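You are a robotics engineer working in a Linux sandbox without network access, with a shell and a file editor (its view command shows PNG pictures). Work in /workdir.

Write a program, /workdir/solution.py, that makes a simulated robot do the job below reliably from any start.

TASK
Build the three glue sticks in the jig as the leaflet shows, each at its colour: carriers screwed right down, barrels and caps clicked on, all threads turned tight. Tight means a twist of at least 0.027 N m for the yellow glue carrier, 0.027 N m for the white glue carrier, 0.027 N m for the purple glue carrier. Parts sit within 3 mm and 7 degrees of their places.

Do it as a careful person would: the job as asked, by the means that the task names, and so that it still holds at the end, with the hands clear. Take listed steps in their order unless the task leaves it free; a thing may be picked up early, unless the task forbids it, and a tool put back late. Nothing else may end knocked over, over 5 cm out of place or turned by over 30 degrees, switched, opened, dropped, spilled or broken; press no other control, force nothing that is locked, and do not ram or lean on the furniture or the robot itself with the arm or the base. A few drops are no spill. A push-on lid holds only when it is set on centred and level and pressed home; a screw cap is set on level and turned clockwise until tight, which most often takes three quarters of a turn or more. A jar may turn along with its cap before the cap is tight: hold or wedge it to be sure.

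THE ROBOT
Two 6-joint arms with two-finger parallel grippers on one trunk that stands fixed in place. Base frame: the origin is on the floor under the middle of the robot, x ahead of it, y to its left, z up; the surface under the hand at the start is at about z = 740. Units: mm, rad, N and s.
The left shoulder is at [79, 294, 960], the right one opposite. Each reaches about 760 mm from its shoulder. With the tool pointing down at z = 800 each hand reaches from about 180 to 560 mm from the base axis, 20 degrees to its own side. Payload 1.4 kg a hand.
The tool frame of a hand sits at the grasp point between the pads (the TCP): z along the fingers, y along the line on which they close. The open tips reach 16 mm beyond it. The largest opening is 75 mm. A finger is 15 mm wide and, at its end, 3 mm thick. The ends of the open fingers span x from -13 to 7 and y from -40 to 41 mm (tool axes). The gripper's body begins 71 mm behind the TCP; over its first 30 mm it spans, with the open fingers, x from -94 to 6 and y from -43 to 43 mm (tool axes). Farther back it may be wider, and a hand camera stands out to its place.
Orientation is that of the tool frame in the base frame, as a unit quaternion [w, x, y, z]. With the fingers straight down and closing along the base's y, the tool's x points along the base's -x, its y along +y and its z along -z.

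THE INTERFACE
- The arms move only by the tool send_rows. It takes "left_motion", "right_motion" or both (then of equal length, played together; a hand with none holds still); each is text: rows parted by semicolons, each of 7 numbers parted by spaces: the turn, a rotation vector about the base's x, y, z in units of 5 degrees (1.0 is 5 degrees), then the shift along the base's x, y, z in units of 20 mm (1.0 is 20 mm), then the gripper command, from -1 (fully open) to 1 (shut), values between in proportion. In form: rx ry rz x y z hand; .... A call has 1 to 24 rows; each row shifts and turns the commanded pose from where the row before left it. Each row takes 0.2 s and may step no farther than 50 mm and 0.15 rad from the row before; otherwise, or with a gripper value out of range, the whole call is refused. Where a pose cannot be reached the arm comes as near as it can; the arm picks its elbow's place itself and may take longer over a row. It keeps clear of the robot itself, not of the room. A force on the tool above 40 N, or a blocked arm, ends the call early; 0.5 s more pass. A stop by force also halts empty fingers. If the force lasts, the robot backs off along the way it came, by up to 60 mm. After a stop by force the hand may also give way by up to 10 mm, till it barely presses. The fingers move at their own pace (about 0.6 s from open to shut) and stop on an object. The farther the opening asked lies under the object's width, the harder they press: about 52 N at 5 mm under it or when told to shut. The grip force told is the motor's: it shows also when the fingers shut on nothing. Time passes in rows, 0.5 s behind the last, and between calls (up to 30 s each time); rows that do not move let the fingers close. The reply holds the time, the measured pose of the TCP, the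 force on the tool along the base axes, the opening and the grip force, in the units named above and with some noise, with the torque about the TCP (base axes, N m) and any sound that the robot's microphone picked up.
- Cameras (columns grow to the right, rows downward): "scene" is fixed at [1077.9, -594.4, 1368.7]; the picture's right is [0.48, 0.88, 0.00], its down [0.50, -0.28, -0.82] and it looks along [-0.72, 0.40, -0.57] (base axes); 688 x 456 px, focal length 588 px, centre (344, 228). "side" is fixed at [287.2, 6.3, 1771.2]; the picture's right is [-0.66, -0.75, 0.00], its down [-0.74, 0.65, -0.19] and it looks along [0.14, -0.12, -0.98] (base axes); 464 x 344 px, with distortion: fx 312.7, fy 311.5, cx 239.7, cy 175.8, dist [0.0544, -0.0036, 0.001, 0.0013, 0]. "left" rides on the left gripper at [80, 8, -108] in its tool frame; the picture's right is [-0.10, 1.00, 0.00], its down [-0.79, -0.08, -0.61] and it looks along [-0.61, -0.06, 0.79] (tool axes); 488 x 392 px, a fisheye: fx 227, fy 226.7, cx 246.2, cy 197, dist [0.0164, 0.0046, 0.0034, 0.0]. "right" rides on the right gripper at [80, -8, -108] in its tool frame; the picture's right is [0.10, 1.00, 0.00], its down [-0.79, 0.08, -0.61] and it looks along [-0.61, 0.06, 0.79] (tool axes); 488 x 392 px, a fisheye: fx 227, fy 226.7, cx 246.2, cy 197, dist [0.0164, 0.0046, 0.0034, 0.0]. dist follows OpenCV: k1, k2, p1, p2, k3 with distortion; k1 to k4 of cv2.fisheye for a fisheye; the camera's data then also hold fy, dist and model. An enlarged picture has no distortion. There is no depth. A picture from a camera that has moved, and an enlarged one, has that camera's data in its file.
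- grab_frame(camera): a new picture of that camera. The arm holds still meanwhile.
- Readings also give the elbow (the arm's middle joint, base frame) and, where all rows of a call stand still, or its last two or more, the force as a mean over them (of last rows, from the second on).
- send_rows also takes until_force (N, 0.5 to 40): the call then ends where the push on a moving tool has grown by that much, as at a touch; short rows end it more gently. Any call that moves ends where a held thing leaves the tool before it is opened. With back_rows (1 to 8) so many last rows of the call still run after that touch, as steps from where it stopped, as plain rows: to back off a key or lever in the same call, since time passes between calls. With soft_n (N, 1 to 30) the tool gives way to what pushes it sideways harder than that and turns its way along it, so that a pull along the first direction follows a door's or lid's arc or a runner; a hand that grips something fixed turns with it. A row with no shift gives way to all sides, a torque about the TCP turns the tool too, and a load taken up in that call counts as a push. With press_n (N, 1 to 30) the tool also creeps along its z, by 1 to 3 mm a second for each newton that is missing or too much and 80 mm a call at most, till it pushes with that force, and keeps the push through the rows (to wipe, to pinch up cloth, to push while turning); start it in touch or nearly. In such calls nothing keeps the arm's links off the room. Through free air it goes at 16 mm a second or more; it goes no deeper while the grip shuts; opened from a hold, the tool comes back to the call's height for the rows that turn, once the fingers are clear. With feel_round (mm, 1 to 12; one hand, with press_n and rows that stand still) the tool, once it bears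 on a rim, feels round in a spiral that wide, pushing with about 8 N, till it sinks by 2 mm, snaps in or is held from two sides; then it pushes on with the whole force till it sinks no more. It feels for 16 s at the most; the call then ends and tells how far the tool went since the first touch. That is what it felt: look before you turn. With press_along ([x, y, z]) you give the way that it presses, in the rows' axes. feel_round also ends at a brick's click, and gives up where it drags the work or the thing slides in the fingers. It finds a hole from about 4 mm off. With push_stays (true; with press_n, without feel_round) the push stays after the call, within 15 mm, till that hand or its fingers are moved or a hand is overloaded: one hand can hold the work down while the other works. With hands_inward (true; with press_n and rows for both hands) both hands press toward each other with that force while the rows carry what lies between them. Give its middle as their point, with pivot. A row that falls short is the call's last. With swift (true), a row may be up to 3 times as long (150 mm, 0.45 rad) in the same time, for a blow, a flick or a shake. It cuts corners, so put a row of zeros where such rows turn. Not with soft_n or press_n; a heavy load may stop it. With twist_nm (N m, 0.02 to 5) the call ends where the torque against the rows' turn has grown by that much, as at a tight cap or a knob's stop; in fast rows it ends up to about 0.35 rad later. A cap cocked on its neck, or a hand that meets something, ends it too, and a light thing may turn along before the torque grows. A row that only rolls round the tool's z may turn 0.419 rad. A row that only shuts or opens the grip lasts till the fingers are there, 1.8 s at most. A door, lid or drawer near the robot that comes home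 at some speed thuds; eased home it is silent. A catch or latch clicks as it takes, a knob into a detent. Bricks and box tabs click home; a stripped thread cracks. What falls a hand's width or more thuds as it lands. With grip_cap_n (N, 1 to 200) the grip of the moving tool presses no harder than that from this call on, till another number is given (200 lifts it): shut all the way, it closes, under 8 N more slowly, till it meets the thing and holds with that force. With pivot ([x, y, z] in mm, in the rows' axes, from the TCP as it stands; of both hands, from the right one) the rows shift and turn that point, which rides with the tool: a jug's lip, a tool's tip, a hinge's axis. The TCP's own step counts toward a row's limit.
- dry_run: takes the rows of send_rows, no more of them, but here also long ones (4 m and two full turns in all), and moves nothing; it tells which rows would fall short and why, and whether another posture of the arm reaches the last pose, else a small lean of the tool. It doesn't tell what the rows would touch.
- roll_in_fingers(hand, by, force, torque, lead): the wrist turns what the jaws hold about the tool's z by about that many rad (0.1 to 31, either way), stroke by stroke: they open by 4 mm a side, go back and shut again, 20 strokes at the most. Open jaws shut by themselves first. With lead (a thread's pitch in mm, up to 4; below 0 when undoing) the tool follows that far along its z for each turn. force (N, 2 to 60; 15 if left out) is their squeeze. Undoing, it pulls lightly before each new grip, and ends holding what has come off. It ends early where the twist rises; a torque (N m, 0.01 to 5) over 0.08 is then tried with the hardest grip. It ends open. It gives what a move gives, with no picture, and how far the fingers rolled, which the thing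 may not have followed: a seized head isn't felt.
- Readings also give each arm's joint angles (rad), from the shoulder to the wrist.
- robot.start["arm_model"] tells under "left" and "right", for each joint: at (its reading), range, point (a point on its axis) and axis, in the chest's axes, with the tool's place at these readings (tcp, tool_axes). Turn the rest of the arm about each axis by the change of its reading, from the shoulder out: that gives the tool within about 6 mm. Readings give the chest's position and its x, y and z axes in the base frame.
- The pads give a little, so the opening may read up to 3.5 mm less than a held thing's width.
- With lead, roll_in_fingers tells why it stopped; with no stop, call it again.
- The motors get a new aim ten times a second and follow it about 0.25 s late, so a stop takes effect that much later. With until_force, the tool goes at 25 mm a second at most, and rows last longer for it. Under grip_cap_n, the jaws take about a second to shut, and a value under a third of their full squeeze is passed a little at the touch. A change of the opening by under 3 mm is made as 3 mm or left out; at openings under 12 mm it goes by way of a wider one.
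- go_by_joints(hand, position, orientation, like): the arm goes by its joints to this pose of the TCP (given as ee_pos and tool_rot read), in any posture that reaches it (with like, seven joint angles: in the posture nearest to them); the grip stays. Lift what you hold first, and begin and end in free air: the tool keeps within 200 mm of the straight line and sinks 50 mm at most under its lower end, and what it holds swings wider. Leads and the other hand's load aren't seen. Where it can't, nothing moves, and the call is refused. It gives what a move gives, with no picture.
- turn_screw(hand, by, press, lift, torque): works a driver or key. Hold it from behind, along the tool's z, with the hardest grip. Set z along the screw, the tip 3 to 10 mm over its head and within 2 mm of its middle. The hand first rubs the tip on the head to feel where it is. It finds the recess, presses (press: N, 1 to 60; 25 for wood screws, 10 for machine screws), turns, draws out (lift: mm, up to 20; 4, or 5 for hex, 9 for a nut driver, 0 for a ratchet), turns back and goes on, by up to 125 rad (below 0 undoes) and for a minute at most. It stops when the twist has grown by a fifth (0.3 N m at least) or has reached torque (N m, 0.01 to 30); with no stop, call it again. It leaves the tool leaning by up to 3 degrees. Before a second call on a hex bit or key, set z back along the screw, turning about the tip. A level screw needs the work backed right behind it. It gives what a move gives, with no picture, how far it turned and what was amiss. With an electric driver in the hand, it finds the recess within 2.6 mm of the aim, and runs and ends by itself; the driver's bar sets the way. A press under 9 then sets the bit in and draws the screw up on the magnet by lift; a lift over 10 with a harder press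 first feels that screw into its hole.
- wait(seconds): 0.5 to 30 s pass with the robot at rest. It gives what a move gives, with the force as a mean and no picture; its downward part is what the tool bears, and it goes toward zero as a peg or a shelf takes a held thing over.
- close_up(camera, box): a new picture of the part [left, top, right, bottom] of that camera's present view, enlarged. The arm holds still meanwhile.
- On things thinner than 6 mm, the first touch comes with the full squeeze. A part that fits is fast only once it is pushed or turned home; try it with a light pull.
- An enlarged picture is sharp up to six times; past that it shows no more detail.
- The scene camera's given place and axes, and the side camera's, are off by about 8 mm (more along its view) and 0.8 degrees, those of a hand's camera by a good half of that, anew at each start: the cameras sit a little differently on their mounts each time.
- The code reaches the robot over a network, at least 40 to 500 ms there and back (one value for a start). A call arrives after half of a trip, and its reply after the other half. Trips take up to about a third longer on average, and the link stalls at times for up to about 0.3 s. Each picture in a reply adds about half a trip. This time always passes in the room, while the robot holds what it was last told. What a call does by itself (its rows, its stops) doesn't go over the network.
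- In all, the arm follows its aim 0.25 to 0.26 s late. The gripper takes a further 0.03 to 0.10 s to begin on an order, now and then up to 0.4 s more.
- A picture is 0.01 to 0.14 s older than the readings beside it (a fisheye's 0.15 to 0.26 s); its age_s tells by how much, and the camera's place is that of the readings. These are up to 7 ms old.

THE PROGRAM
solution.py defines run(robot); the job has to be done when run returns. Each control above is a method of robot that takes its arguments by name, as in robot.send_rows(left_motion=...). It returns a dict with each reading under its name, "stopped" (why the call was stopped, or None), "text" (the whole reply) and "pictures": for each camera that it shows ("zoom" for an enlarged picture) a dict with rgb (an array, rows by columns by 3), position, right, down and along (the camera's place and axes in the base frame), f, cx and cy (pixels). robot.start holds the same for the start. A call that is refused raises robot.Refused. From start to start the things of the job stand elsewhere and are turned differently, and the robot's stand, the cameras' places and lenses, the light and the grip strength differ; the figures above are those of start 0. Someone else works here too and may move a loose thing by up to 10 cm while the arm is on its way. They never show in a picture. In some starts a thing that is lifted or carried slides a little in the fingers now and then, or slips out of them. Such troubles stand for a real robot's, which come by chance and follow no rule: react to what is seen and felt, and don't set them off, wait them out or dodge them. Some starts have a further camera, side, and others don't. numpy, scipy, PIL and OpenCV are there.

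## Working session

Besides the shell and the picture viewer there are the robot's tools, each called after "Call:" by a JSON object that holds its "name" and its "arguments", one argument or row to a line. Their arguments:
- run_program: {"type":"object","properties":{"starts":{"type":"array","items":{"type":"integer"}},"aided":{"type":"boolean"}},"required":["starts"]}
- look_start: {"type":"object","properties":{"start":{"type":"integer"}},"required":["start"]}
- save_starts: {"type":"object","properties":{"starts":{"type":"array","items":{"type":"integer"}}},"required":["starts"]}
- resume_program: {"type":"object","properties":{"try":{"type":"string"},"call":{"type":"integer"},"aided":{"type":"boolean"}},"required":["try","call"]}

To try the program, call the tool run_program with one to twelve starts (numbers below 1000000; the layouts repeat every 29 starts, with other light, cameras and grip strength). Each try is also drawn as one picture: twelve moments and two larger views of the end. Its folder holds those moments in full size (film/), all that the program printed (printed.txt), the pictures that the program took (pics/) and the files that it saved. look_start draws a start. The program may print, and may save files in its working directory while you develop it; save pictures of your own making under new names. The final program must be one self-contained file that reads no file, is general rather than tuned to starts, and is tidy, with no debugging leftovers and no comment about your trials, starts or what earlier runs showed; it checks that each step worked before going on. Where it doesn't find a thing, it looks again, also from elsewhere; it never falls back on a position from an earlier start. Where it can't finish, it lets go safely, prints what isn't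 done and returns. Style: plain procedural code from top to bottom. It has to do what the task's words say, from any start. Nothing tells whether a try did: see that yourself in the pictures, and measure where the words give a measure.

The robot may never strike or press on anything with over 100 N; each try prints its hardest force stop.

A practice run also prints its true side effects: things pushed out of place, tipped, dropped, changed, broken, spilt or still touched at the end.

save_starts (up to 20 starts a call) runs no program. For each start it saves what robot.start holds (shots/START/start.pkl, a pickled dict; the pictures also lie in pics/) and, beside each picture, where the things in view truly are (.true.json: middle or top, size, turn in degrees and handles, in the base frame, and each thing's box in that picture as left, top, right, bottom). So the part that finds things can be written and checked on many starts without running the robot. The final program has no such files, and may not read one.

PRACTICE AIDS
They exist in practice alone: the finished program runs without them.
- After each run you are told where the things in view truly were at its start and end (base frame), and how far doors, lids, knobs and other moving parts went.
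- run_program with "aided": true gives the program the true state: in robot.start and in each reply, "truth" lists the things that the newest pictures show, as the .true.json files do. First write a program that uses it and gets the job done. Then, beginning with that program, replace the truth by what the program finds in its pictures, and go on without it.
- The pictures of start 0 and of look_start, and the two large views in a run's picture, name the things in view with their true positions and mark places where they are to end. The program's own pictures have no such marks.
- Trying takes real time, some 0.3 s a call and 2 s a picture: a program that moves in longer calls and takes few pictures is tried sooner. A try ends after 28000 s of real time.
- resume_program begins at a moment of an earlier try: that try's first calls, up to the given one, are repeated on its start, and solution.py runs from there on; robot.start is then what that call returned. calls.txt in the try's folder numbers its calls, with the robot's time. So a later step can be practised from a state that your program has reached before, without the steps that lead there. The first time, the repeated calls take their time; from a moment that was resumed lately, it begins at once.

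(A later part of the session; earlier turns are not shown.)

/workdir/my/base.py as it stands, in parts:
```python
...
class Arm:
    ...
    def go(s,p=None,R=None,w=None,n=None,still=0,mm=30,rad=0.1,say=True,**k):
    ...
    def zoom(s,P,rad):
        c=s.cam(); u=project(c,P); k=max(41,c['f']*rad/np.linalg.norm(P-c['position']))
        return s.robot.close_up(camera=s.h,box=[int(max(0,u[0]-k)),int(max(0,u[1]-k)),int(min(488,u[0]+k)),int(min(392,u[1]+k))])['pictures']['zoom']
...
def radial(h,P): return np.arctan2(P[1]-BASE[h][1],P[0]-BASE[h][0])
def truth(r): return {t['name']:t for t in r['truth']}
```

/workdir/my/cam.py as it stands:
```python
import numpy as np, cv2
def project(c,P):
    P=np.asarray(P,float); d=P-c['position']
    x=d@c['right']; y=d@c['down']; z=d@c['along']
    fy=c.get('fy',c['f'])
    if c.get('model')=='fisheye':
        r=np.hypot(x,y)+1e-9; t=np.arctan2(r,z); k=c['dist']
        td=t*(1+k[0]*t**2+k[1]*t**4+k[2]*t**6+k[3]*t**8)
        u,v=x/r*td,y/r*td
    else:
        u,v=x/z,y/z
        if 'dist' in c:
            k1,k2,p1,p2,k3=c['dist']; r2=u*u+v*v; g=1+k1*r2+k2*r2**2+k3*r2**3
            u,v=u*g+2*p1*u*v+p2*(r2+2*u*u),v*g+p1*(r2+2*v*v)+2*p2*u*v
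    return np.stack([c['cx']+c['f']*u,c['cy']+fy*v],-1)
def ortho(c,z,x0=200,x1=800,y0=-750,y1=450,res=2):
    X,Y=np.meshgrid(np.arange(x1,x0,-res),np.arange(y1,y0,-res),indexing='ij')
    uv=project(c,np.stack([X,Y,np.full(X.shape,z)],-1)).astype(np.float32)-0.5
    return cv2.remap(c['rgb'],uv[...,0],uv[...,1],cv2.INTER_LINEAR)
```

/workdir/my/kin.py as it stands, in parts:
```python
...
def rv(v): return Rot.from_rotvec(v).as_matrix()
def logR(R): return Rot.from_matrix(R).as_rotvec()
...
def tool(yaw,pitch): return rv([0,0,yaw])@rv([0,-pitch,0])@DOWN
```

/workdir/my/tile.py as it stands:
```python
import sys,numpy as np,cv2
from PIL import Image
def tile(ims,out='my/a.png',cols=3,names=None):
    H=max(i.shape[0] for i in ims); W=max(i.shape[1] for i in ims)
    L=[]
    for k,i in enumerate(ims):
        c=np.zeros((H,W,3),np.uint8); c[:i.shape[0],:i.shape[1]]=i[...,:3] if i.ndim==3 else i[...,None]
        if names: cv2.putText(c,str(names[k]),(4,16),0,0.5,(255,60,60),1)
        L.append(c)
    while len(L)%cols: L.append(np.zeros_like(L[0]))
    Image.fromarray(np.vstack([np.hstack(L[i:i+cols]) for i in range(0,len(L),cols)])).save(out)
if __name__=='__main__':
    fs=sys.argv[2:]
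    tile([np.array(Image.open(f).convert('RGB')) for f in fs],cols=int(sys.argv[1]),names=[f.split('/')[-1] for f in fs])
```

Call:
{"name": "run_program", "arguments": {
  "starts": [0],
  "aided": true
}}

```text
start 0: the program ran to its end; ended at 105 s after 122 calls; force stops 0; side effects: none; picture: runs/007_start0/film.png
truly, at the start (base frame, mm): yellow twist knob middle [476.0, 78.0, 774.0], turned -111.0 degrees; yellow glue core middle [523.0, -21.0, 778.0], turned -111.0 degrees; white twist knob middle [449.0, 8.0, 774.0], turned -111.0 degrees; white glue core middle [578.0, 118.0, 778.0], turned -111.0 degrees; purple twist knob middle [503.0, 147.0, 774.0], turned -111.0 degrees; purple glue core middle [550.0, 49.0, 778.0], turned -111.0 degrees; yellow glue carrier middle [374.0, 37.0, 750.0], turned -111.0 degrees; yellow stick barrel middle [500.0, -552.0, 786.0], turned -103.0 degrees; yellow sample cap middle [371.0, -599.0, 758.0], turned -103.0 degrees; white glue carrier middle [401.0, 107.0, 750.0], turned -111.0 degrees; white stick barrel middle [516.0, -479.0, 786.0], turned -103.0 degrees; white sample cap middle [404.0, -453.0, 758.0], turned -103.0 degrees; purple glue carrier middle [429.0, 177.0, 750.0], turned -111.0 degrees; purple stick barrel middle [483.0, -625.0, 786.0], turned -103.0 degrees; purple sample cap middle [388.0, -526.0, 758.0], turned -103.0 degrees; kitting tray middle [476.0, 78.0, 745.0], turned -111.0 degrees
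truly, at the end (base frame, mm): yellow twist knob middle [476.0, 78.0, 774.0], turned -111.0 degrees; yellow glue core middle [523.0, -21.0, 778.0], turned -111.0 degrees; white twist knob middle [449.0, 8.0, 774.0], turned -111.0 degrees; white glue core middle [578.0, 118.0, 778.0], turned -111.0 degrees; purple twist knob middle [503.0, 147.0, 774.0], turned -111.0 degrees; purple glue core middle [550.0, 49.0, 778.0], turned -111.0 degrees; yellow glue carrier middle [374.0, 37.0, 750.0], turned -111.0 degrees; yellow stick barrel middle [500.0, -552.0, 786.0], turned -103.0 degrees; yellow sample cap middle [371.0, -599.0, 758.0], turned -103.0 degrees; white glue carrier middle [401.0, 107.0, 750.0], turned -111.0 degrees; white stick barrel middle [516.0, -479.0, 786.0], turned -103.0 degrees; white sample cap middle [447.0, -486.0, 758.0], turned -104.0 degrees; purple glue carrier middle [429.0, 177.0, 750.0], turned -111.0 degrees; purple stick barrel middle [483.0, -625.0, 786.0], turned -103.0 degrees; purple sample cap middle [388.0, -526.0, 758.0], turned -103.0 degrees; kitting tray middle [476.0, 78.0, 745.0], turned -111.0 degrees
] op 75.0 0.1  
  75.9 l cmd [429. 177. 880.] err [-1.1 -0.1  0.4] [-0.4  -0.15 -0.17] F [-4.7  1.   0. ] T [ 0.02 -0.05  0.11] op 75.0 0.0  
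  77.8 l cmd [429. 177. 786.] err [-1.5  0.4  0.6] [-0.18 -0.04 -0.  ] F [-0.7  1.3  1.9] T [ 0.04 -0.04  0.01] op 75.0 0.1  
  79.5 l cmd [429. 177. 880.] err [ 0.4 -0.8 -0.4] [-0.2  -0.   -0.09] F [ 3.1 -2.  -1.7] T [ 0.01 -0.08  0.02] op 75.0 0.0  
  81.4 l cmd [429. 177. 786.] err [-0.4 -1.   0.5] [-0.16 -0.01 -0.2 ] F [-0.1  0.3  1.8] T [ 0.02  0.04 -0.02] op 75.0 0.2  
  83.2 l cmd [429. 177. 880.] err [-1.9  0.2 -0.4] [-0.06  0.12 -0.05] F [-0.4  0.4 -2.2] T [-0.03 -0.09  0.  ] op 75.0 0.0  
  84.6 l cmd [476.  78. 880.] err [-2.   0.8 -0.7] [-0.01 -0.08  0.16] F [-6.5  2.5  0. ] T [ 0.   -0.07  0.  ] op 75.0 0.1  
  86.0 l cmd [476.  78. 835.] err [ 0.4 -0.1  1.2] [-0.01 -0.08  0.16] F [0.9 0.2 0.8] T [-0.01  0.01  0.05] op 75.0 0.1  
  87.6 l cmd [476.  78. 880.] err [ 0.7 -0.8 -1. ] [0.06 0.32 0.04] F [ 6.2 -3.9 -0.7] T [ 0.04  0.04 -0.02] op 75.0 0.1  
  89.0 l cmd [476.  78. 835.] err [ 0.5  0.  -0.2] [-0.03  0.12  0.16] F [-0.6 -0.9  1. ] T [0.   0.05 0.  ] op 75.0 0.0  
  90.4 l cmd [476.  78. 880.] err [-0.5  0.3 -3.4] [0.03 0.21 0.05] F [-0.1  0.5 -2.8] T [-0.01 -0.05  0.  ] op 75.0 0.1  
  91.7 l cmd [503. 147. 880.] err [ 0.7  0.7 -0.8] [-0.11 -0.31  0.05] F [-3.7  0.1 -1.1] T [ 0.02 -0.04  0.03] op 75.0 0.0  
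  93.2 l cmd [503. 147. 835.] err [0.7 1.8 1.2] [-0.09 -0.19  0.05] F [-0.3  0.1  1.4] T [-0.04  0.05  0.01] op 75.0 0.0  
  94.8 l cmd [503. 147. 880.] err [0.4 0.5 0.1] [0.08 0.17 0.12] F [ 5.4 -2.7 -0.5] T [0.02 0.04 0.06] op 75.0 0.1  
  96.3 l cmd [503. 147. 835.] err [-0.5  0.2  2.1] [-0.03 -0.06 -0.03] F [-0.7  1.7  0.9] T [0.04 0.03 0.02] op 75.0 0.0  
  97.7 l cmd [503. 147. 880.] err [ 0.9 -0.3 -1.4] [-0.01  0.08 -0.02] F [ 0.9 -0.7 -2.4] T [-0.01 -0.03 -0.02] op 75.0 0.1  
  99.3 l cmd [550.  49. 880.] err [ 1.6 -1.7 -0.9] [-0.09 -0.16  0.13] F [ 9.2 -4.1  0.3] T [ 0.02  0.06 -0.01] op 75.0 0.0  
 100.7 l cmd [550.  49. 842.] err [ 0.7 -0.4 -1.5] [0.05 0.06 0.27] F [ 5.  -3.7 -0.2] T [ 0.03 -0.01  0.  ] op 75.0 0.0  
 102.4 l cmd [550.  49. 880.] err [ 0.   0.5 -0.9] [0.07 0.16 0.1 ] F [ 7.9 -4.3 -0.5] T [ 0.01  0.09 -0.02] op 75.0 0.0  
 103.8 l cmd [550.  49. 842.] err [-1.1  0.   2.2] [-0.01  0.15 -0.07] F [1.6 0.  1. ] T [-0.01  0.    0.  ] op 75.0 0.0  
 105.2 l cmd [550.  49. 880.] err [ 1.3 -0.9 -1.2] [ 0.03  0.29 -0.05] F [-4.2  1.8 -0.7] T [-0.02 -0.04 -0.02] op 75.0 0.0
```

```bash
cd /workdir; cat > my/logs.py <<'E'
import pickle,glob,sys,numpy as np
sys.path.insert(0,'/workdir/my')
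from tile import tile
from kin import *
from cam import *
np.set_printoptions(precision=2,suppress=True,linewidth=200)
def load(n):
    f=sorted(glob.glob(f'/workdir/runs/{n:03d}_*/log.pkl'))[0] if isinstance(n,int) else n
    return pickle.load(open(f,'rb'))
def pics(L,kind='zoom'):
    out=[]; last=None
    for i,(n,k,r) in enumerate(L):
        if 'left_ee_pos' in r: last=r
        for c,p in r.get('pictures',{}).items():
            if kind is None or c==kind: out.append(dict(p,i=i,cam=k.get('camera',c),last=last,truth=r.get('truth')))
    return out
E
python3 - <<'E'
import sys; sys.path.insert(0,'my')
from logs import *
Z=pics(load(7))
tile([z['rgb'] for z in Z[24:]],cols=4,names=[z['i'] for z in Z[24:]])
tile([z['rgb'] for z in Z[:16]],'my/b.png',cols=4,names=[z['i'] for z in Z[:16]])
E
```

```text
(no output)
```

View /workdir/my/a.png

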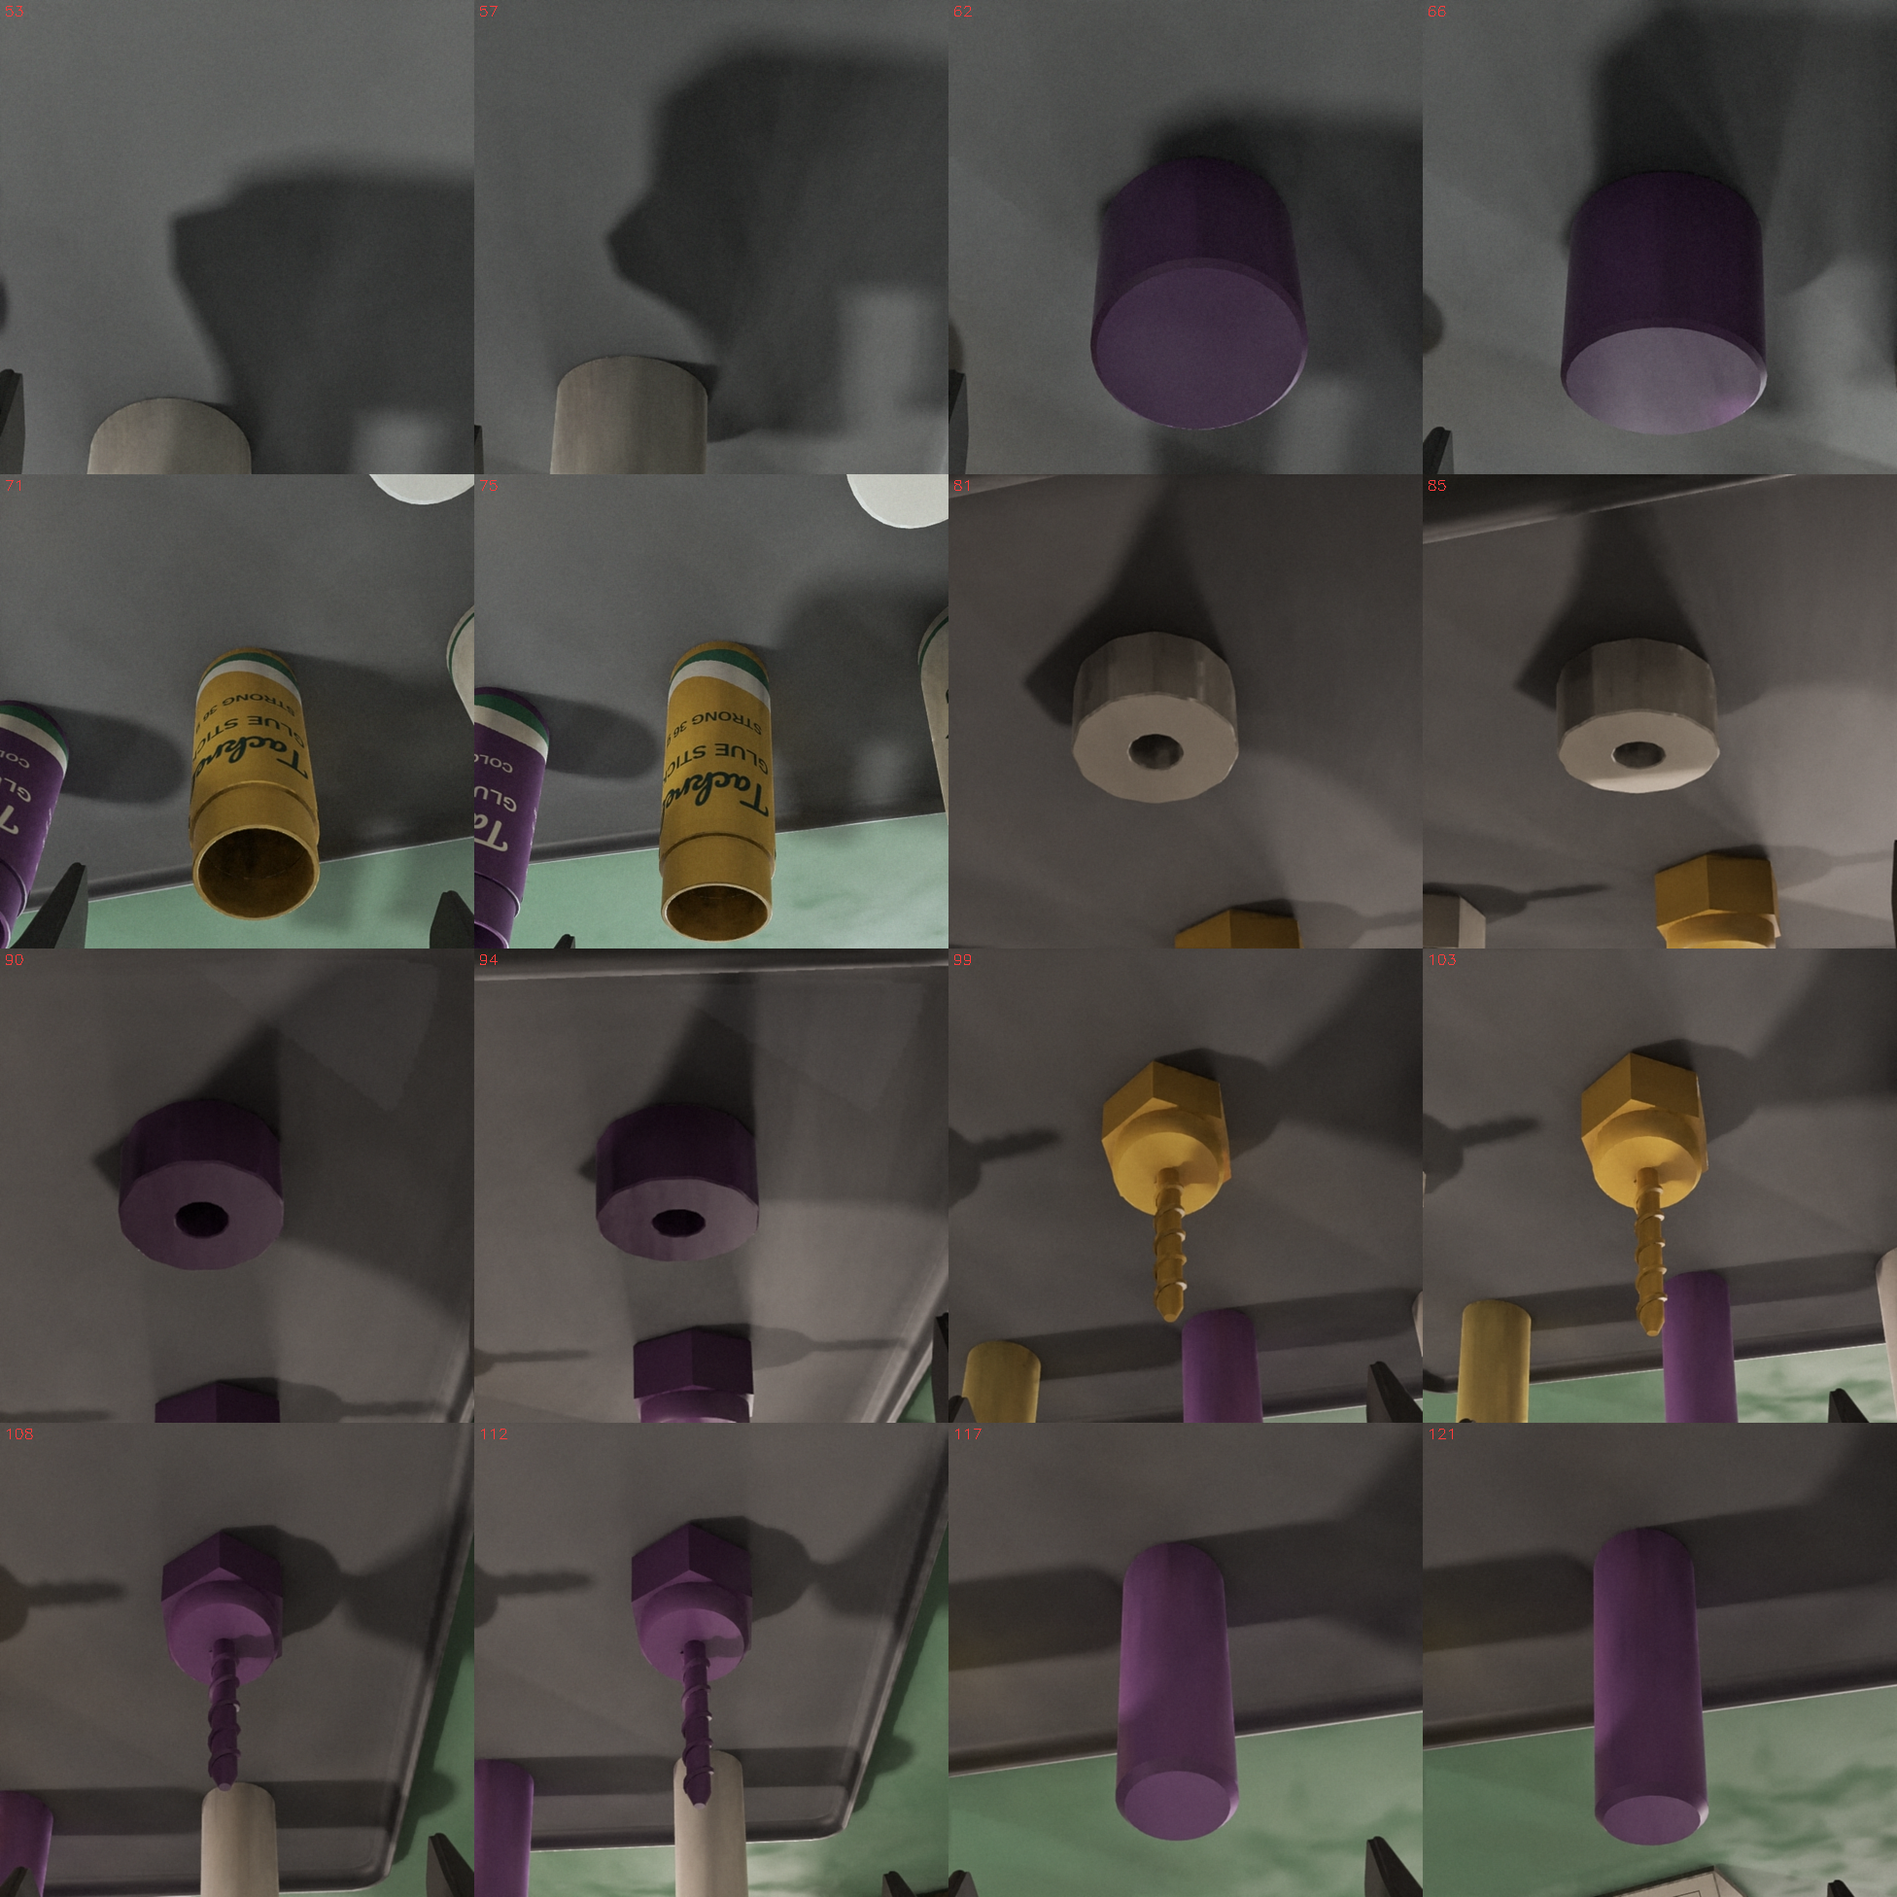

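View /workdir/my/b.png

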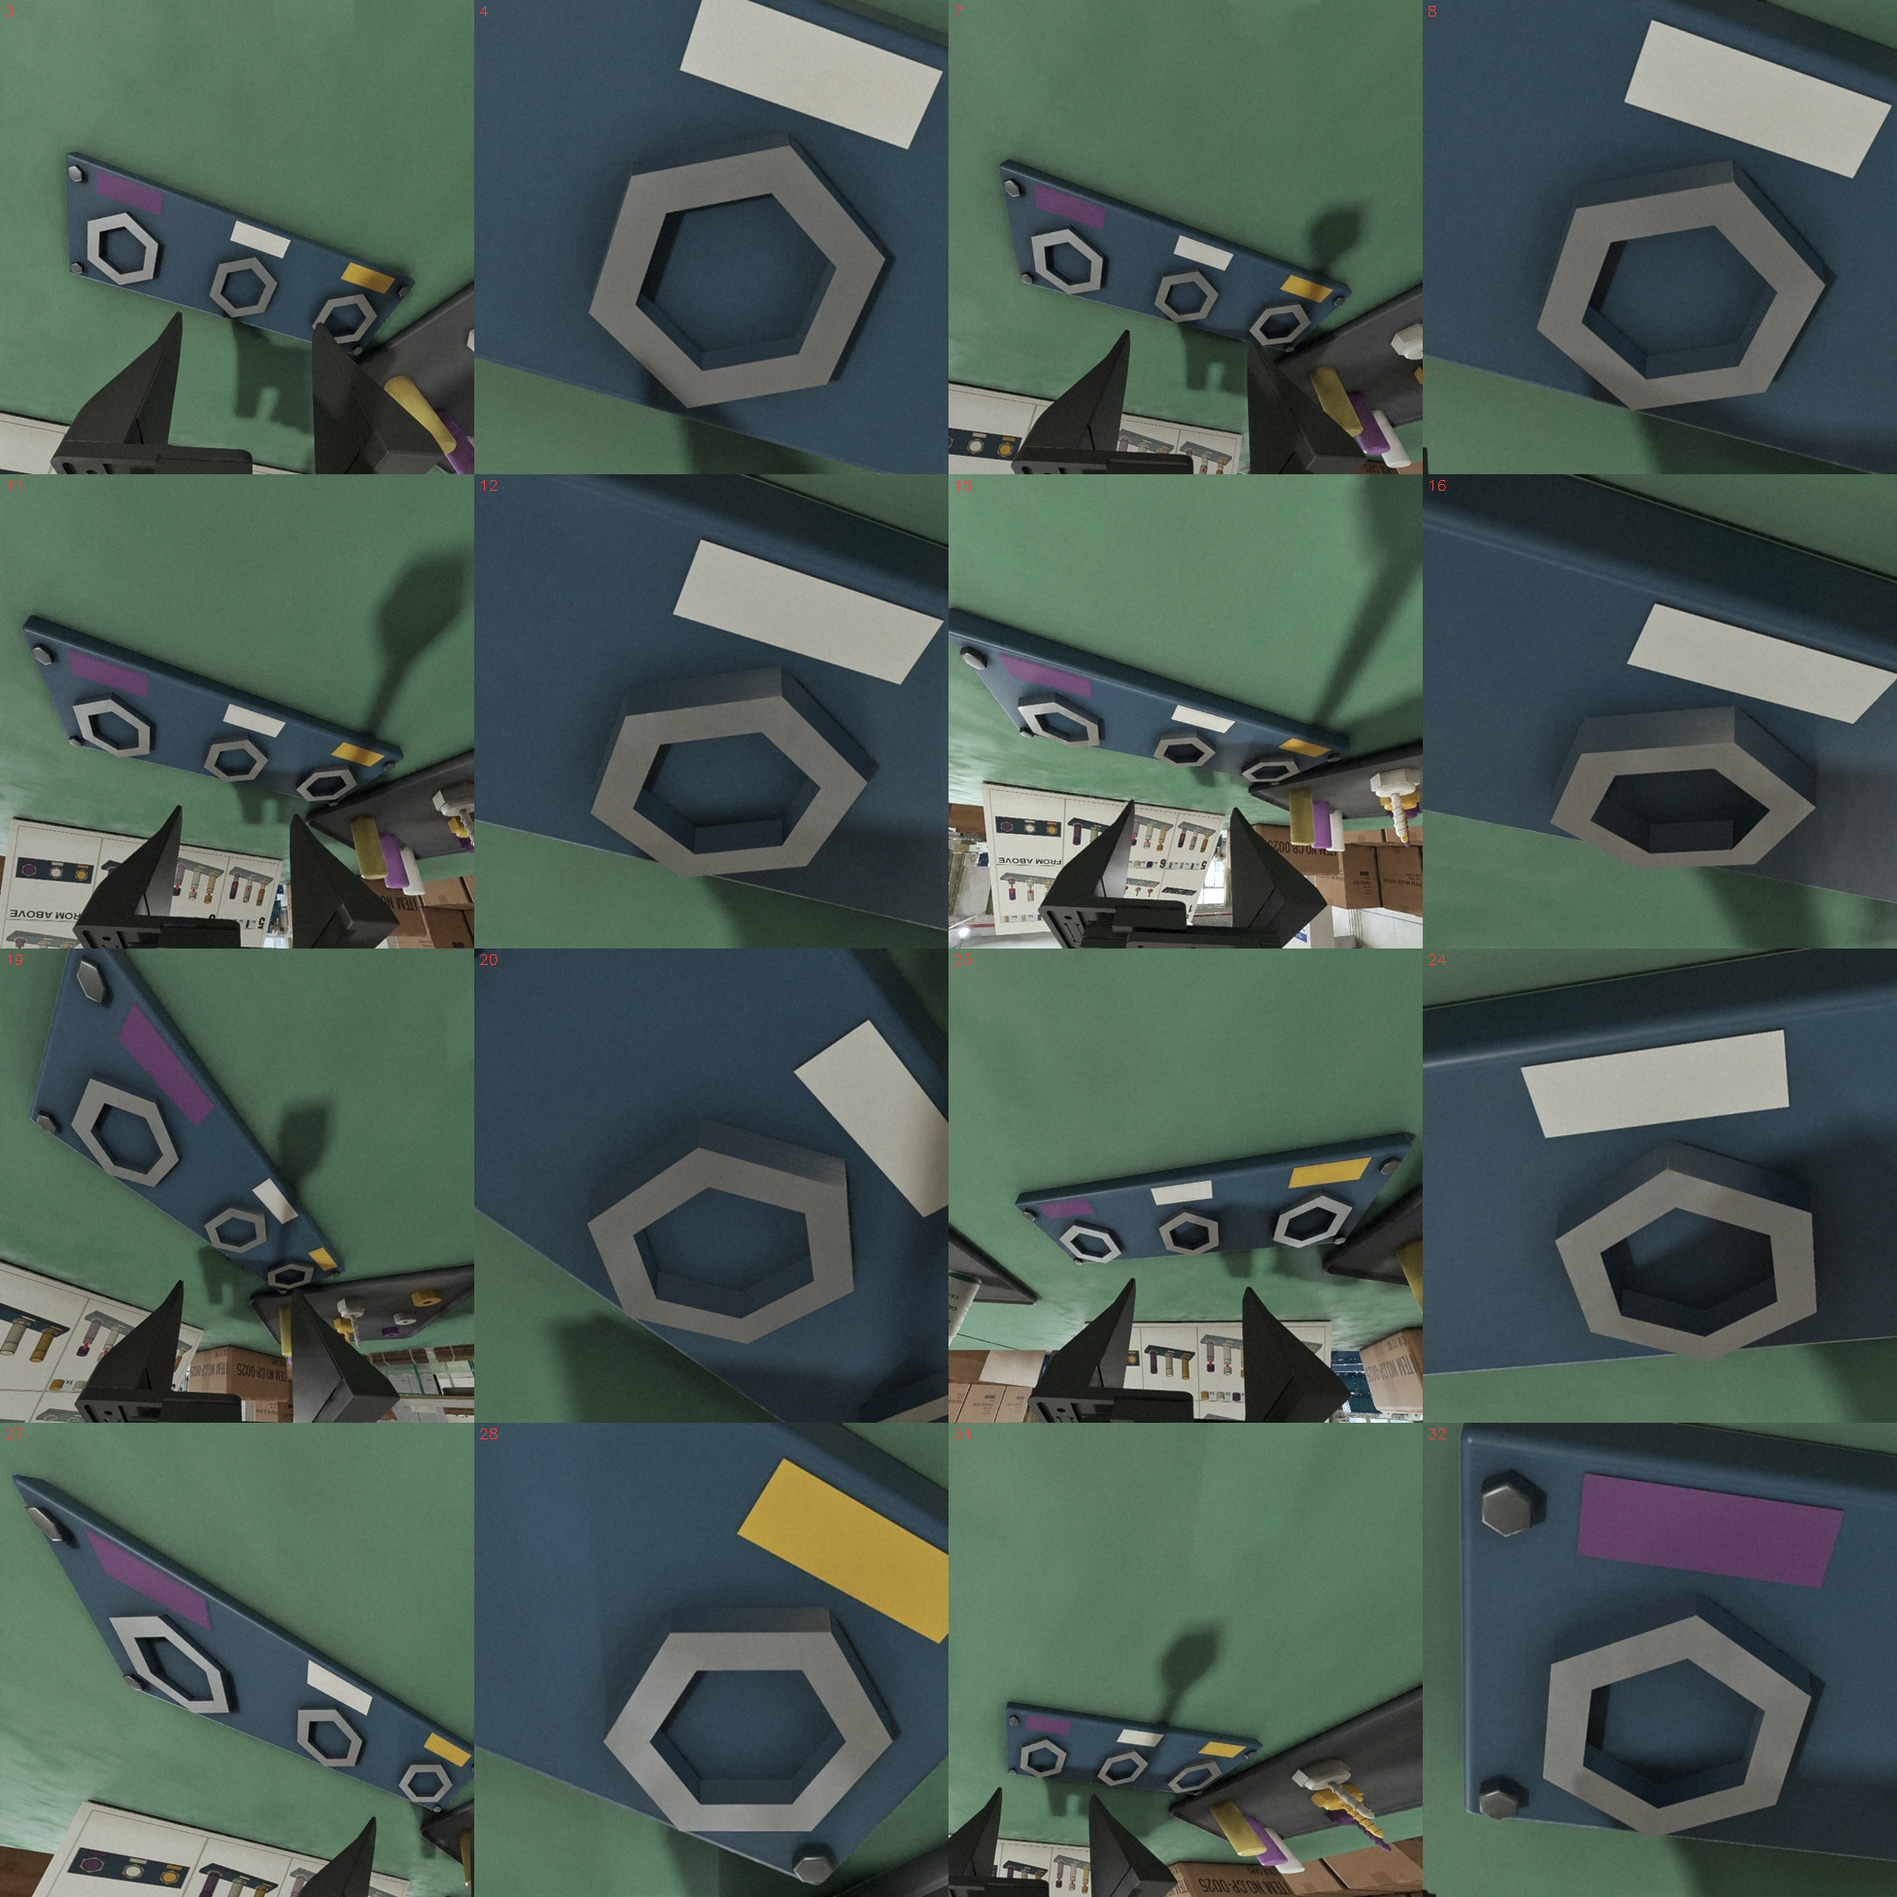

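```bash
cd /workdir; cat > my/fit0.py <<'E'
import numpy as np, cv2
from kin import *
from cam import *
from scipy.optimize import least_squares
def prep(pic):
    if 'feat' not in pic:
        f=cv2.GaussianBlur(pic['rgb'].astype(np.float32),(0,0),0.7)
        pic['feat']=np.dstack([f.mean(2),1.2*(f[...,0]-f[...,1]),1.2*(f[...,2]-f[...,1])])
    return pic['feat']
def hits(pic,uv,n,reach):
    F=prep(pic); t=np.c_[-n[:,1],n[:,0]]
    s=np.arange(-reach-2,reach+2.1)
    prof=0
    for k in (-2,0,2):
        xy=(uv[:,None]+s[None,:,None]*n[:,None]+k*t[:,None]-0.5).astype(np.float32)
        prof=prof+cv2.remap(F,xy[...,0],xy[...,1],cv2.INTER_CUBIC,borderMode=cv2.BORDER_REPLICATE)/3
    d=np.linalg.norm(prof[:,2:]-prof[:,:-2],axis=2)/(prof[...,0].mean(1,keepdims=True)+25)
    a,b,c=d[:,:-2],d[:,1:-1],d[:,2:]
    off=s[2:-2]+0.5*(a-c)/np.minimum(a-2*b+c,-1e-9)
    peak=(b>a)&(b>=c)&(b>0.035)
    sc=np.where(peak,np.minimum(b,0.25)**0.5*np.exp(-0.5*(s[2:-2]/(0.7*reach))**2),0)
    j=sc.argmax(1); i=np.arange(len(uv))
    return off[i,j],np.where(sc[i,j]>0,np.minimum(b[i,j]/0.12,1),0)
def line(a,b,n=7):
    a,b=np.array(a,float),np.array(b,float); s=(np.arange(n)+1)/(n+1)
    return np.c_[a+s[:,None]*(b-a),np.tile((b-a)/np.linalg.norm(b-a),(n,1))]
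def poly(V,n=7): return np.vstack([line(V[i-1],V[i],n) for i in range(len(V))])
def hexa(ap,z,c=(0,0)): 
    a=np.arange(6)*np.pi/3; r=ap/np.cos(np.pi/6)
    return np.c_[c[0]+r*np.cos(a),c[1]+r*np.sin(a),np.full(6,z)]
def image_edges(pic,E,R,t):
    P=E[:,:3]@R.T+t; uv=project(pic,P); d=project(pic,P+0.1*E[:,3:]@R.T)-uv
    d/=np.linalg.norm(d,axis=1,keepdims=True)+1e-12
    return uv,np.c_[d[:,1],-d[:,0]]
def inside(pic,uv): 
    H,W=pic['rgb'].shape[:2]; return (uv[:,0]>4)&(uv[:,1]>4)&(uv[:,0]<W-4)&(uv[:,1]<H-4)
def fit(pic,model,R,t,reaches=(16,10,6,4,3,3),sp=10,sr=0.1):
    R0,t0=R,t
    for reach in reaches:
        E=model(R.T@(pic['position']-t)); uv,n=image_edges(pic,E,R,t); ok=inside(pic,uv); E,uv,n=E[ok],uv[ok],n[ok]
        off,w=hits(pic,uv,n,reach); tgt=uv+off[:,None]*n
        for it in range(4):
            f=lambda R,t: ((project(pic,E[:,:3]@R.T+t)-tgt)*n).sum(1)
            r=f(R,t); J=np.array([(f(R,t+0.01*e)-r)/0.01 for e in np.eye(3)]+[(f(rv(1e-4*e)@R,t)-r)/1e-4 for e in np.eye(3)]).T
            W=w/(1+(r/(reach/(2+2*it)))**2)**2
            Pr=np.r_[[1/sp**2]*3,[1/sr**2]*3]
            x=-np.linalg.solve(J.T@(W[:,None]*J)+np.diag(Pr),J.T@(W*r)+Pr*np.r_[t-t0,logR(R@R0.T)])
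            t=t+x[:3]; R=rv(x[3:])@R
    r=f(R,t)
    return R,t,dict(q=np.mean((w>0.3)&(abs(r)<1)),tgt=tgt,n=n,w=w*(abs(r)<1.5),ok=ok,r=r)
def shift(pic,model,R,t,rng=60,depths=(1,)):
    F=cv2.GaussianBlur(prep(pic),(0,0),1.0); best=(-1,)
    gx,gy=cv2.Sobel(F,-1,1,0)/4,cv2.Sobel(F,-1,0,1)/4; lum=cv2.blur(F[...,0],(15,15))+25
    G=[cv2.GaussianBlur(cv2.dilate(np.minimum(np.linalg.norm(gx*np.cos(a)+gy*np.sin(a),axis=2)/lum,0.2)-0.7*np.minimum(np.linalg.norm(-gx*np.sin(a)+gy*np.cos(a),axis=2)/lum,0.2),np.ones((5,5))),(0,0),1.5) for a in np.arange(8)*np.pi/8]
    G=np.array(G); H,W=lum.shape; s=np.arange(-rng,rng+1,3)
    for k in depths:
        tk=pic['position']+(t-pic['position'])*k
        uv,n=image_edges(pic,model(R.T@(pic['position']-tk)),R,tk); b=np.round(np.arctan2(n[:,1],n[:,0])/(np.pi/8)).astype(int)%8
        x=np.clip(uv[:,0,None,None].astype(int)+s[None,None,:],0,W-1); y=np.clip(uv[:,1,None,None].astype(int)+s[None,:,None],0,H-1)
        S=G[b[:,None,None],y,x].mean(0); j=np.unravel_index(S.argmax(),S.shape)
        if S[j]>best[0]: best=(S[j],tk+((tk-pic['position'])@pic['along'])/pic['f']*(s[j[1]]*pic['right']+s[j[0]]*pic['down']))
    return best[1]
def draw(pic,model,R,t,im=None,col=(255,0,0)):
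    im=pic['rgb'].copy() if im is None else im
    uv,n=image_edges(pic,model(R.T@(pic['position']-t)),R,t)
    for u in uv: cv2.circle(im,(int(np.clip(u[0]-0.5,-999,999)*16),int(np.clip(u[1]-0.5,-999,999)*16)),14,col,-1,cv2.LINE_AA,4)
    return im
E
cat > my/jigcal.py <<'E'
from logs import *
from fit0 import *
Z=pics(load(7))[:24]
g=np.array([14,20,6,-41,-29,18.,80])
def jig(g):
    E=[]
    for y in (-g[6],0,g[6]):
        E+=[poly(hexa(g[0],0,(0,y))),poly(hexa(g[1],0,(0,y))),poly([[g[3],y-g[5],-g[2]],[g[3],y+g[5],-g[2]],[g[4],y+g[5],-g[2]],[g[4],y-g[5],-g[2]]])]
    return np.vstack(E)
for rep in range(3):
    res=[];ims=[]
    for k in range(12):
        a,b=Z[2*k],Z[2*k+1]; m=lambda e: jig(g)
        t=shift(a,m,np.eye(3),np.array([470,-195,758.]),30)
        R,t,i=fit(a,m,np.eye(3),t,(12,8,6,4,3,3))
        R2,t2,i2=fit(b,m,R,t,(16,10,6,4,3,3))
        res.append((R,t,[(a,i),(b,i2)])); ims+=[draw(a,m,R,t),draw(b,m,R2,t2)]
        if rep==2: print(k,t,np.degrees(logR(R)),round(i['q'],2),'|',t2-t,np.degrees(logR(R2@R.T)),round(i2['q'],2), a['last']['right_joint angles'])
    def resid(x):
        gg=np.r_[x[:6],80]; E=jig(gg); out=[]
        for k,(R,t,obs) in enumerate(res):
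            v=x[6+6*k:12+6*k]
            for p,i in obs: out.append(((project(p,E[i['ok'],:3]@(rv(v[3:])@R).T+t+v[:3])-i['tgt'])*i['n']).sum(1)*i['w'])
        return np.concatenate(out)
    s=least_squares(resid,np.r_[g[:6],np.zeros(72)],loss='soft_l1',f_scale=0.3); g[:6]=s.x[:6]; print(g,np.std(s.fun))
tile(ims[:8],cols=4)
E
cd my; python3 jigcal.py 2>&1 | tail -30; cd ..
```

```text
[ 13.8   20.42   5.51 -41.92 -27.44  18.03  80.  ] 0.7551944510608978
[ 13.83  20.43   5.46 -41.99 -26.93  18.03  80.  ] 0.310213659553053
0 [ 473.63 -190.14  756.06] [-0.12 -1.28  1.05] 0.94 | [ 0.04 -0.12 -0.3 ] [ 0.01 -0.06  0.01] 0.98 [0.251, 0.885, 0.0, 1.213, 1.035, 1.574, 0.0]
1 [ 475.58 -190.48  758.83] [-0.19 -1.62  0.82] 0.99 | [-0.   -0.05  0.05] [ 0.02 -0.09  0.04] 0.95 [0.25, 0.648, 0.0, 1.625, 0.616, 1.573, 0.0]
2 [ 475.74 -190.36  761.84] [-0.32 -1.75  0.55] 0.96 | [ 0.15 -0.05 -0.16] [-0.03 -0.04  0.02] 0.94 [0.25, 0.468, 0.0, 1.983, 0.171, 1.573, 0.002]
3 [ 474.76 -189.9   764.43] [-0.43 -1.79  0.42] 0.94 | [ 0.12 -0.04 -0.14] [-0.01 -0.02  0.04] 0.93 [0.255, 0.382, 0.0, 2.276, -0.297, 1.576, 0.003]
4 [ 471.01 -189.89  760.79] [-0.25 -1.79  0.73] 0.98 | [ 0.04 -0.11 -0.08] [-0.09  0.06  0.04] 0.96 [0.194, 0.492, 0.0, 1.93, 0.26, 1.297, -0.513]
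5 [ 478.91 -191.01  761.57] [-0.46 -1.63  0.78] 0.97 | [-0.19 -0.08  0.07] [ 0.04 -0.04  0.03] 0.96 [0.309, 0.499, 0.0, 1.922, 0.271, 1.843, 0.511]
6 [ 474.66 -186.61  759.99] [ 0.16 -1.64  0.94] 0.97 | [ 0.12 -0.09 -0.12] [-0.05 -0.04  0.02] 0.96 [0.424, 0.665, 0.0, 1.599, 0.527, 1.573, -0.002]
7 [ 476.09 -192.    758.43] [-0.69 -1.72  0.87] 1.0 | [ 0.11 -0.18 -0.22] [-0.02  0.09  0.02] 0.95 [0.063, 0.539, 0.0, 1.819, 0.442, 1.574, 0.002]
8 [ 477.58 -190.24  759.83] [-0.28 -1.73  0.79] 0.98 | [ 0.04 -0.04 -0.11] [0.02 0.01 0.03] 0.96 [0.25, 0.485, 0.0, 1.644, 0.667, 1.574, -0.002]
9 [ 474.53 -188.38  759.32] [-0.29 -1.63  0.95] 0.99 | [ 0.16 -0.08 -0.24] [-0.01 -0.04  0.02] 0.96 [0.255, 0.616, 0.0, 1.775, 0.401, 1.576, 0.002]
10 [ 466.08 -193.13  756.39] [-0.47 -1.44  0.98] 0.89 | [-0.09 -0.1   0.11] [-0.1   0.22  0.04] 1.0 [0.12, 0.709, 0.0, 1.515, 0.867, 1.496, -0.983]
11 [ 478.18 -201.59  761.68] [ 2.7  -1.22  1.63] 0.65 | [ 1.29 -0.35 -5.93] [-3.28 -0.19 -0.7 ] 0.97 [0.002, 0.712, 0.0, 1.513, 0.867, 1.641, 0.977]
[ 13.84  20.43   5.49 -42.   -26.99  18.03  80.  ] 0.3200871520378359
Traceback (most recent call last):
  File "/workdir/my/jigcal.py", line 26, in <module>
    tile(ims[:8],cols=4)
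    ~~~~^^^^^^^^^^^^^^^^
  File "/workdir/my/tile.py", line 11, in tile
    Image.fromarray(np.vstack([np.hstack(L[i:i+cols]) for i in range(0,len(L),cols)])).save(out)
    ~~~~~~~~~~~~~~~~~~~~~~~~~~~~~~~~~~~~~~~~~~~~~~~~~~~~~~~~~~~~~~~~~~~~~~~~~~~~~~~~~~~~~~~^^^^^
FileNotFoundError: [Errno 2] No such file or directory: 'my/a.png'
```

```bash
cd /workdir; sed -i "s#out='my/a.png'#out='/workdir/my/a.png'#" my/tile.py; cat > my/e3.py <<'E'
def body(robot,L,R):
    T=truth(robot.start); D=np.radians
    def views(A,n,rad,zs):
        P=np.array(T[n]['centre']); top=T[n]['foot_top_z'][1]
        for pitch,back,z in ((48,45,790),(25,30,800)):
            Q=tool(radial(A.h,P),D(pitch)); b=rv([0,0,radial(A.h,P)])@[back,0,0]
            A.go([P[0],P[1],880]-b,Q,say=False)
            A.go([P[0],P[1],z]-b,Q,still=2,say=False)
            A.zoom(P,rad)
            for zz in zs: A.zoom(np.array([P[0],P[1],zz]),15)
            A.go([P[0],P[1],880]-b,Q,say=False)
    views(R,'purple sample cap',25,[])
    views(R,'yellow sample cap',25,[])
    views(R,'yellow stick barrel',48,[818,755])
    R.go([330,-450,950],tool(0,D(15)))
    views(L,'yellow glue carrier',15,[])
    views(L,'white twist knob',36,[758,790])
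    views(L,'yellow twist knob',36,[758,790])
    views(L,'yellow glue core',40,[805])
E
cat my/kin.py my/cam.py my/base.py my/e3.py > solution.py
```

```text
(no output)
```

Call:
{"name": "run_program", "arguments": {
  "starts": [25],
  "aided": true
}}

```text
start 25: the program ran to its end; ended at 76 s after 71 calls; force stops 0; side effects: none; picture: runs/008_start25/film.png
truly, at the start (base frame, mm): yellow twist knob middle [476.0, 83.0, 774.0], turned -64.0 degrees; yellow glue core middle [581.0, 51.0, 778.0], turned -64.0 degrees; white twist knob middle [509.0, 16.0, 774.0], turned -64.0 degrees; white glue core middle [515.0, 186.0, 778.0], turned -64.0 degrees; purple twist knob middle [443.0, 150.0, 774.0], turned -64.0 degrees; purple glue core middle [548.0, 118.0, 778.0], turned -64.0 degrees; yellow glue carrier middle [437.0, -19.0, 750.0], turned -64.0 degrees; yellow stick barrel middle [583.0, -522.0, 786.0], turned -93.0 degrees; yellow sample cap middle [465.0, -591.0, 758.0], turned -93.0 degrees; white glue carrier middle [404.0, 48.0, 750.0], turned -64.0 degrees; white stick barrel middle [587.0, -447.0, 786.0], turned -93.0 degrees; white sample cap middle [473.0, -441.0, 758.0], turned -93.0 degrees; purple glue carrier middle [371.0, 115.0, 750.0], turned -64.0 degrees; purple stick barrel middle [580.0, -597.0, 786.0], turned -93.0 degrees; purple sample cap middle [469.0, -516.0, 758.0], turned -93.0 degrees; kitting tray middle [476.0, 83.0, 745.0], turned -64.0 degrees
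truly, at the end (base frame, mm): yellow twist knob middle [476.0, 83.0, 774.0], turned -64.0 degrees; yellow glue core middle [581.0, 51.0, 778.0], turned -64.0 degrees; white twist knob middle [509.0, 16.0, 774.0], turned -64.0 degrees; white glue core middle [515.0, 186.0, 778.0], turned -64.0 degrees; purple twist knob middle [443.0, 151.0, 774.0], turned -64.0 degrees; purple glue core middle [547.0, 118.0, 778.0], turned -64.0 degrees; yellow glue carrier middle [437.0, -19.0, 750.0], turned -64.0 degrees; yellow stick barrel middle [583.0, -522.0, 786.0], turned -93.0 degrees; yellow sample cap middle [465.0, -591.0, 758.0], turned -93.0 degrees; white glue carrier middle [404.0, 48.0, 750.0], turned -64.0 degrees; white stick barrel middle [587.0, -447.0, 786.0], turned -93.0 degrees; white sample cap middle [473.0, -441.0, 758.0], turned -93.0 degrees; purple glue carrier middle [371.0, 115.0, 750.0], turned -64.0 degrees; purple stick barrel middle [580.0, -597.0, 786.0], turned -93.0 degrees; purple sample cap middle [469.0, -516.0, 758.0], turned -93.0 degrees; kitting tray middle [476.0, 83.0, 745.0], turned -64.0 degrees
  33.4 r cmd [ 330. -450.  950.] err [0.5 1.  0.6] [-0.23 -0.17 -0.03] F [ 4.  -1.3  1. ] T [-0.02 -0.05 -0.03] op 75.1 0.0
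```

```bash
cd /workdir; python3 - <<'E'
import sys; sys.path.insert(0,'my')
from logs import *
Z=pics(load(8))
print([(k,z['i'],round(z['f'])) for k,z in enumerate(Z)])
S=[Z[k] for k in (2,4,5,6,10,12,13,14,15,16,24,25)]
tile([z['rgb'][::-1,::-1] for z in S],cols=4,names=[z['i'] for z in S])
E
```

```text
[(0, 3, 1281), (1, 7, 1289), (2, 11, 1283), (3, 15, 1291), (4, 19, 861), (5, 20, 1281), (6, 21, 1276), (7, 25, 809), (8, 26, 1287), (9, 27, 1279), (10, 32, 1256), (11, 36, 1279), (12, 40, 1170), (13, 41, 1281), (14, 42, 1318), (15, 46, 1130), (16, 47, 1289), (17, 48, 1320), (18, 52, 1173), (19, 53, 1278), (20, 54, 1318), (21, 58, 1122), (22, 59, 1293), (23, 60, 1320), (24, 64, 958), (25, 65, 1318), (26, 69, 998), (27, 70, 1308)]
```

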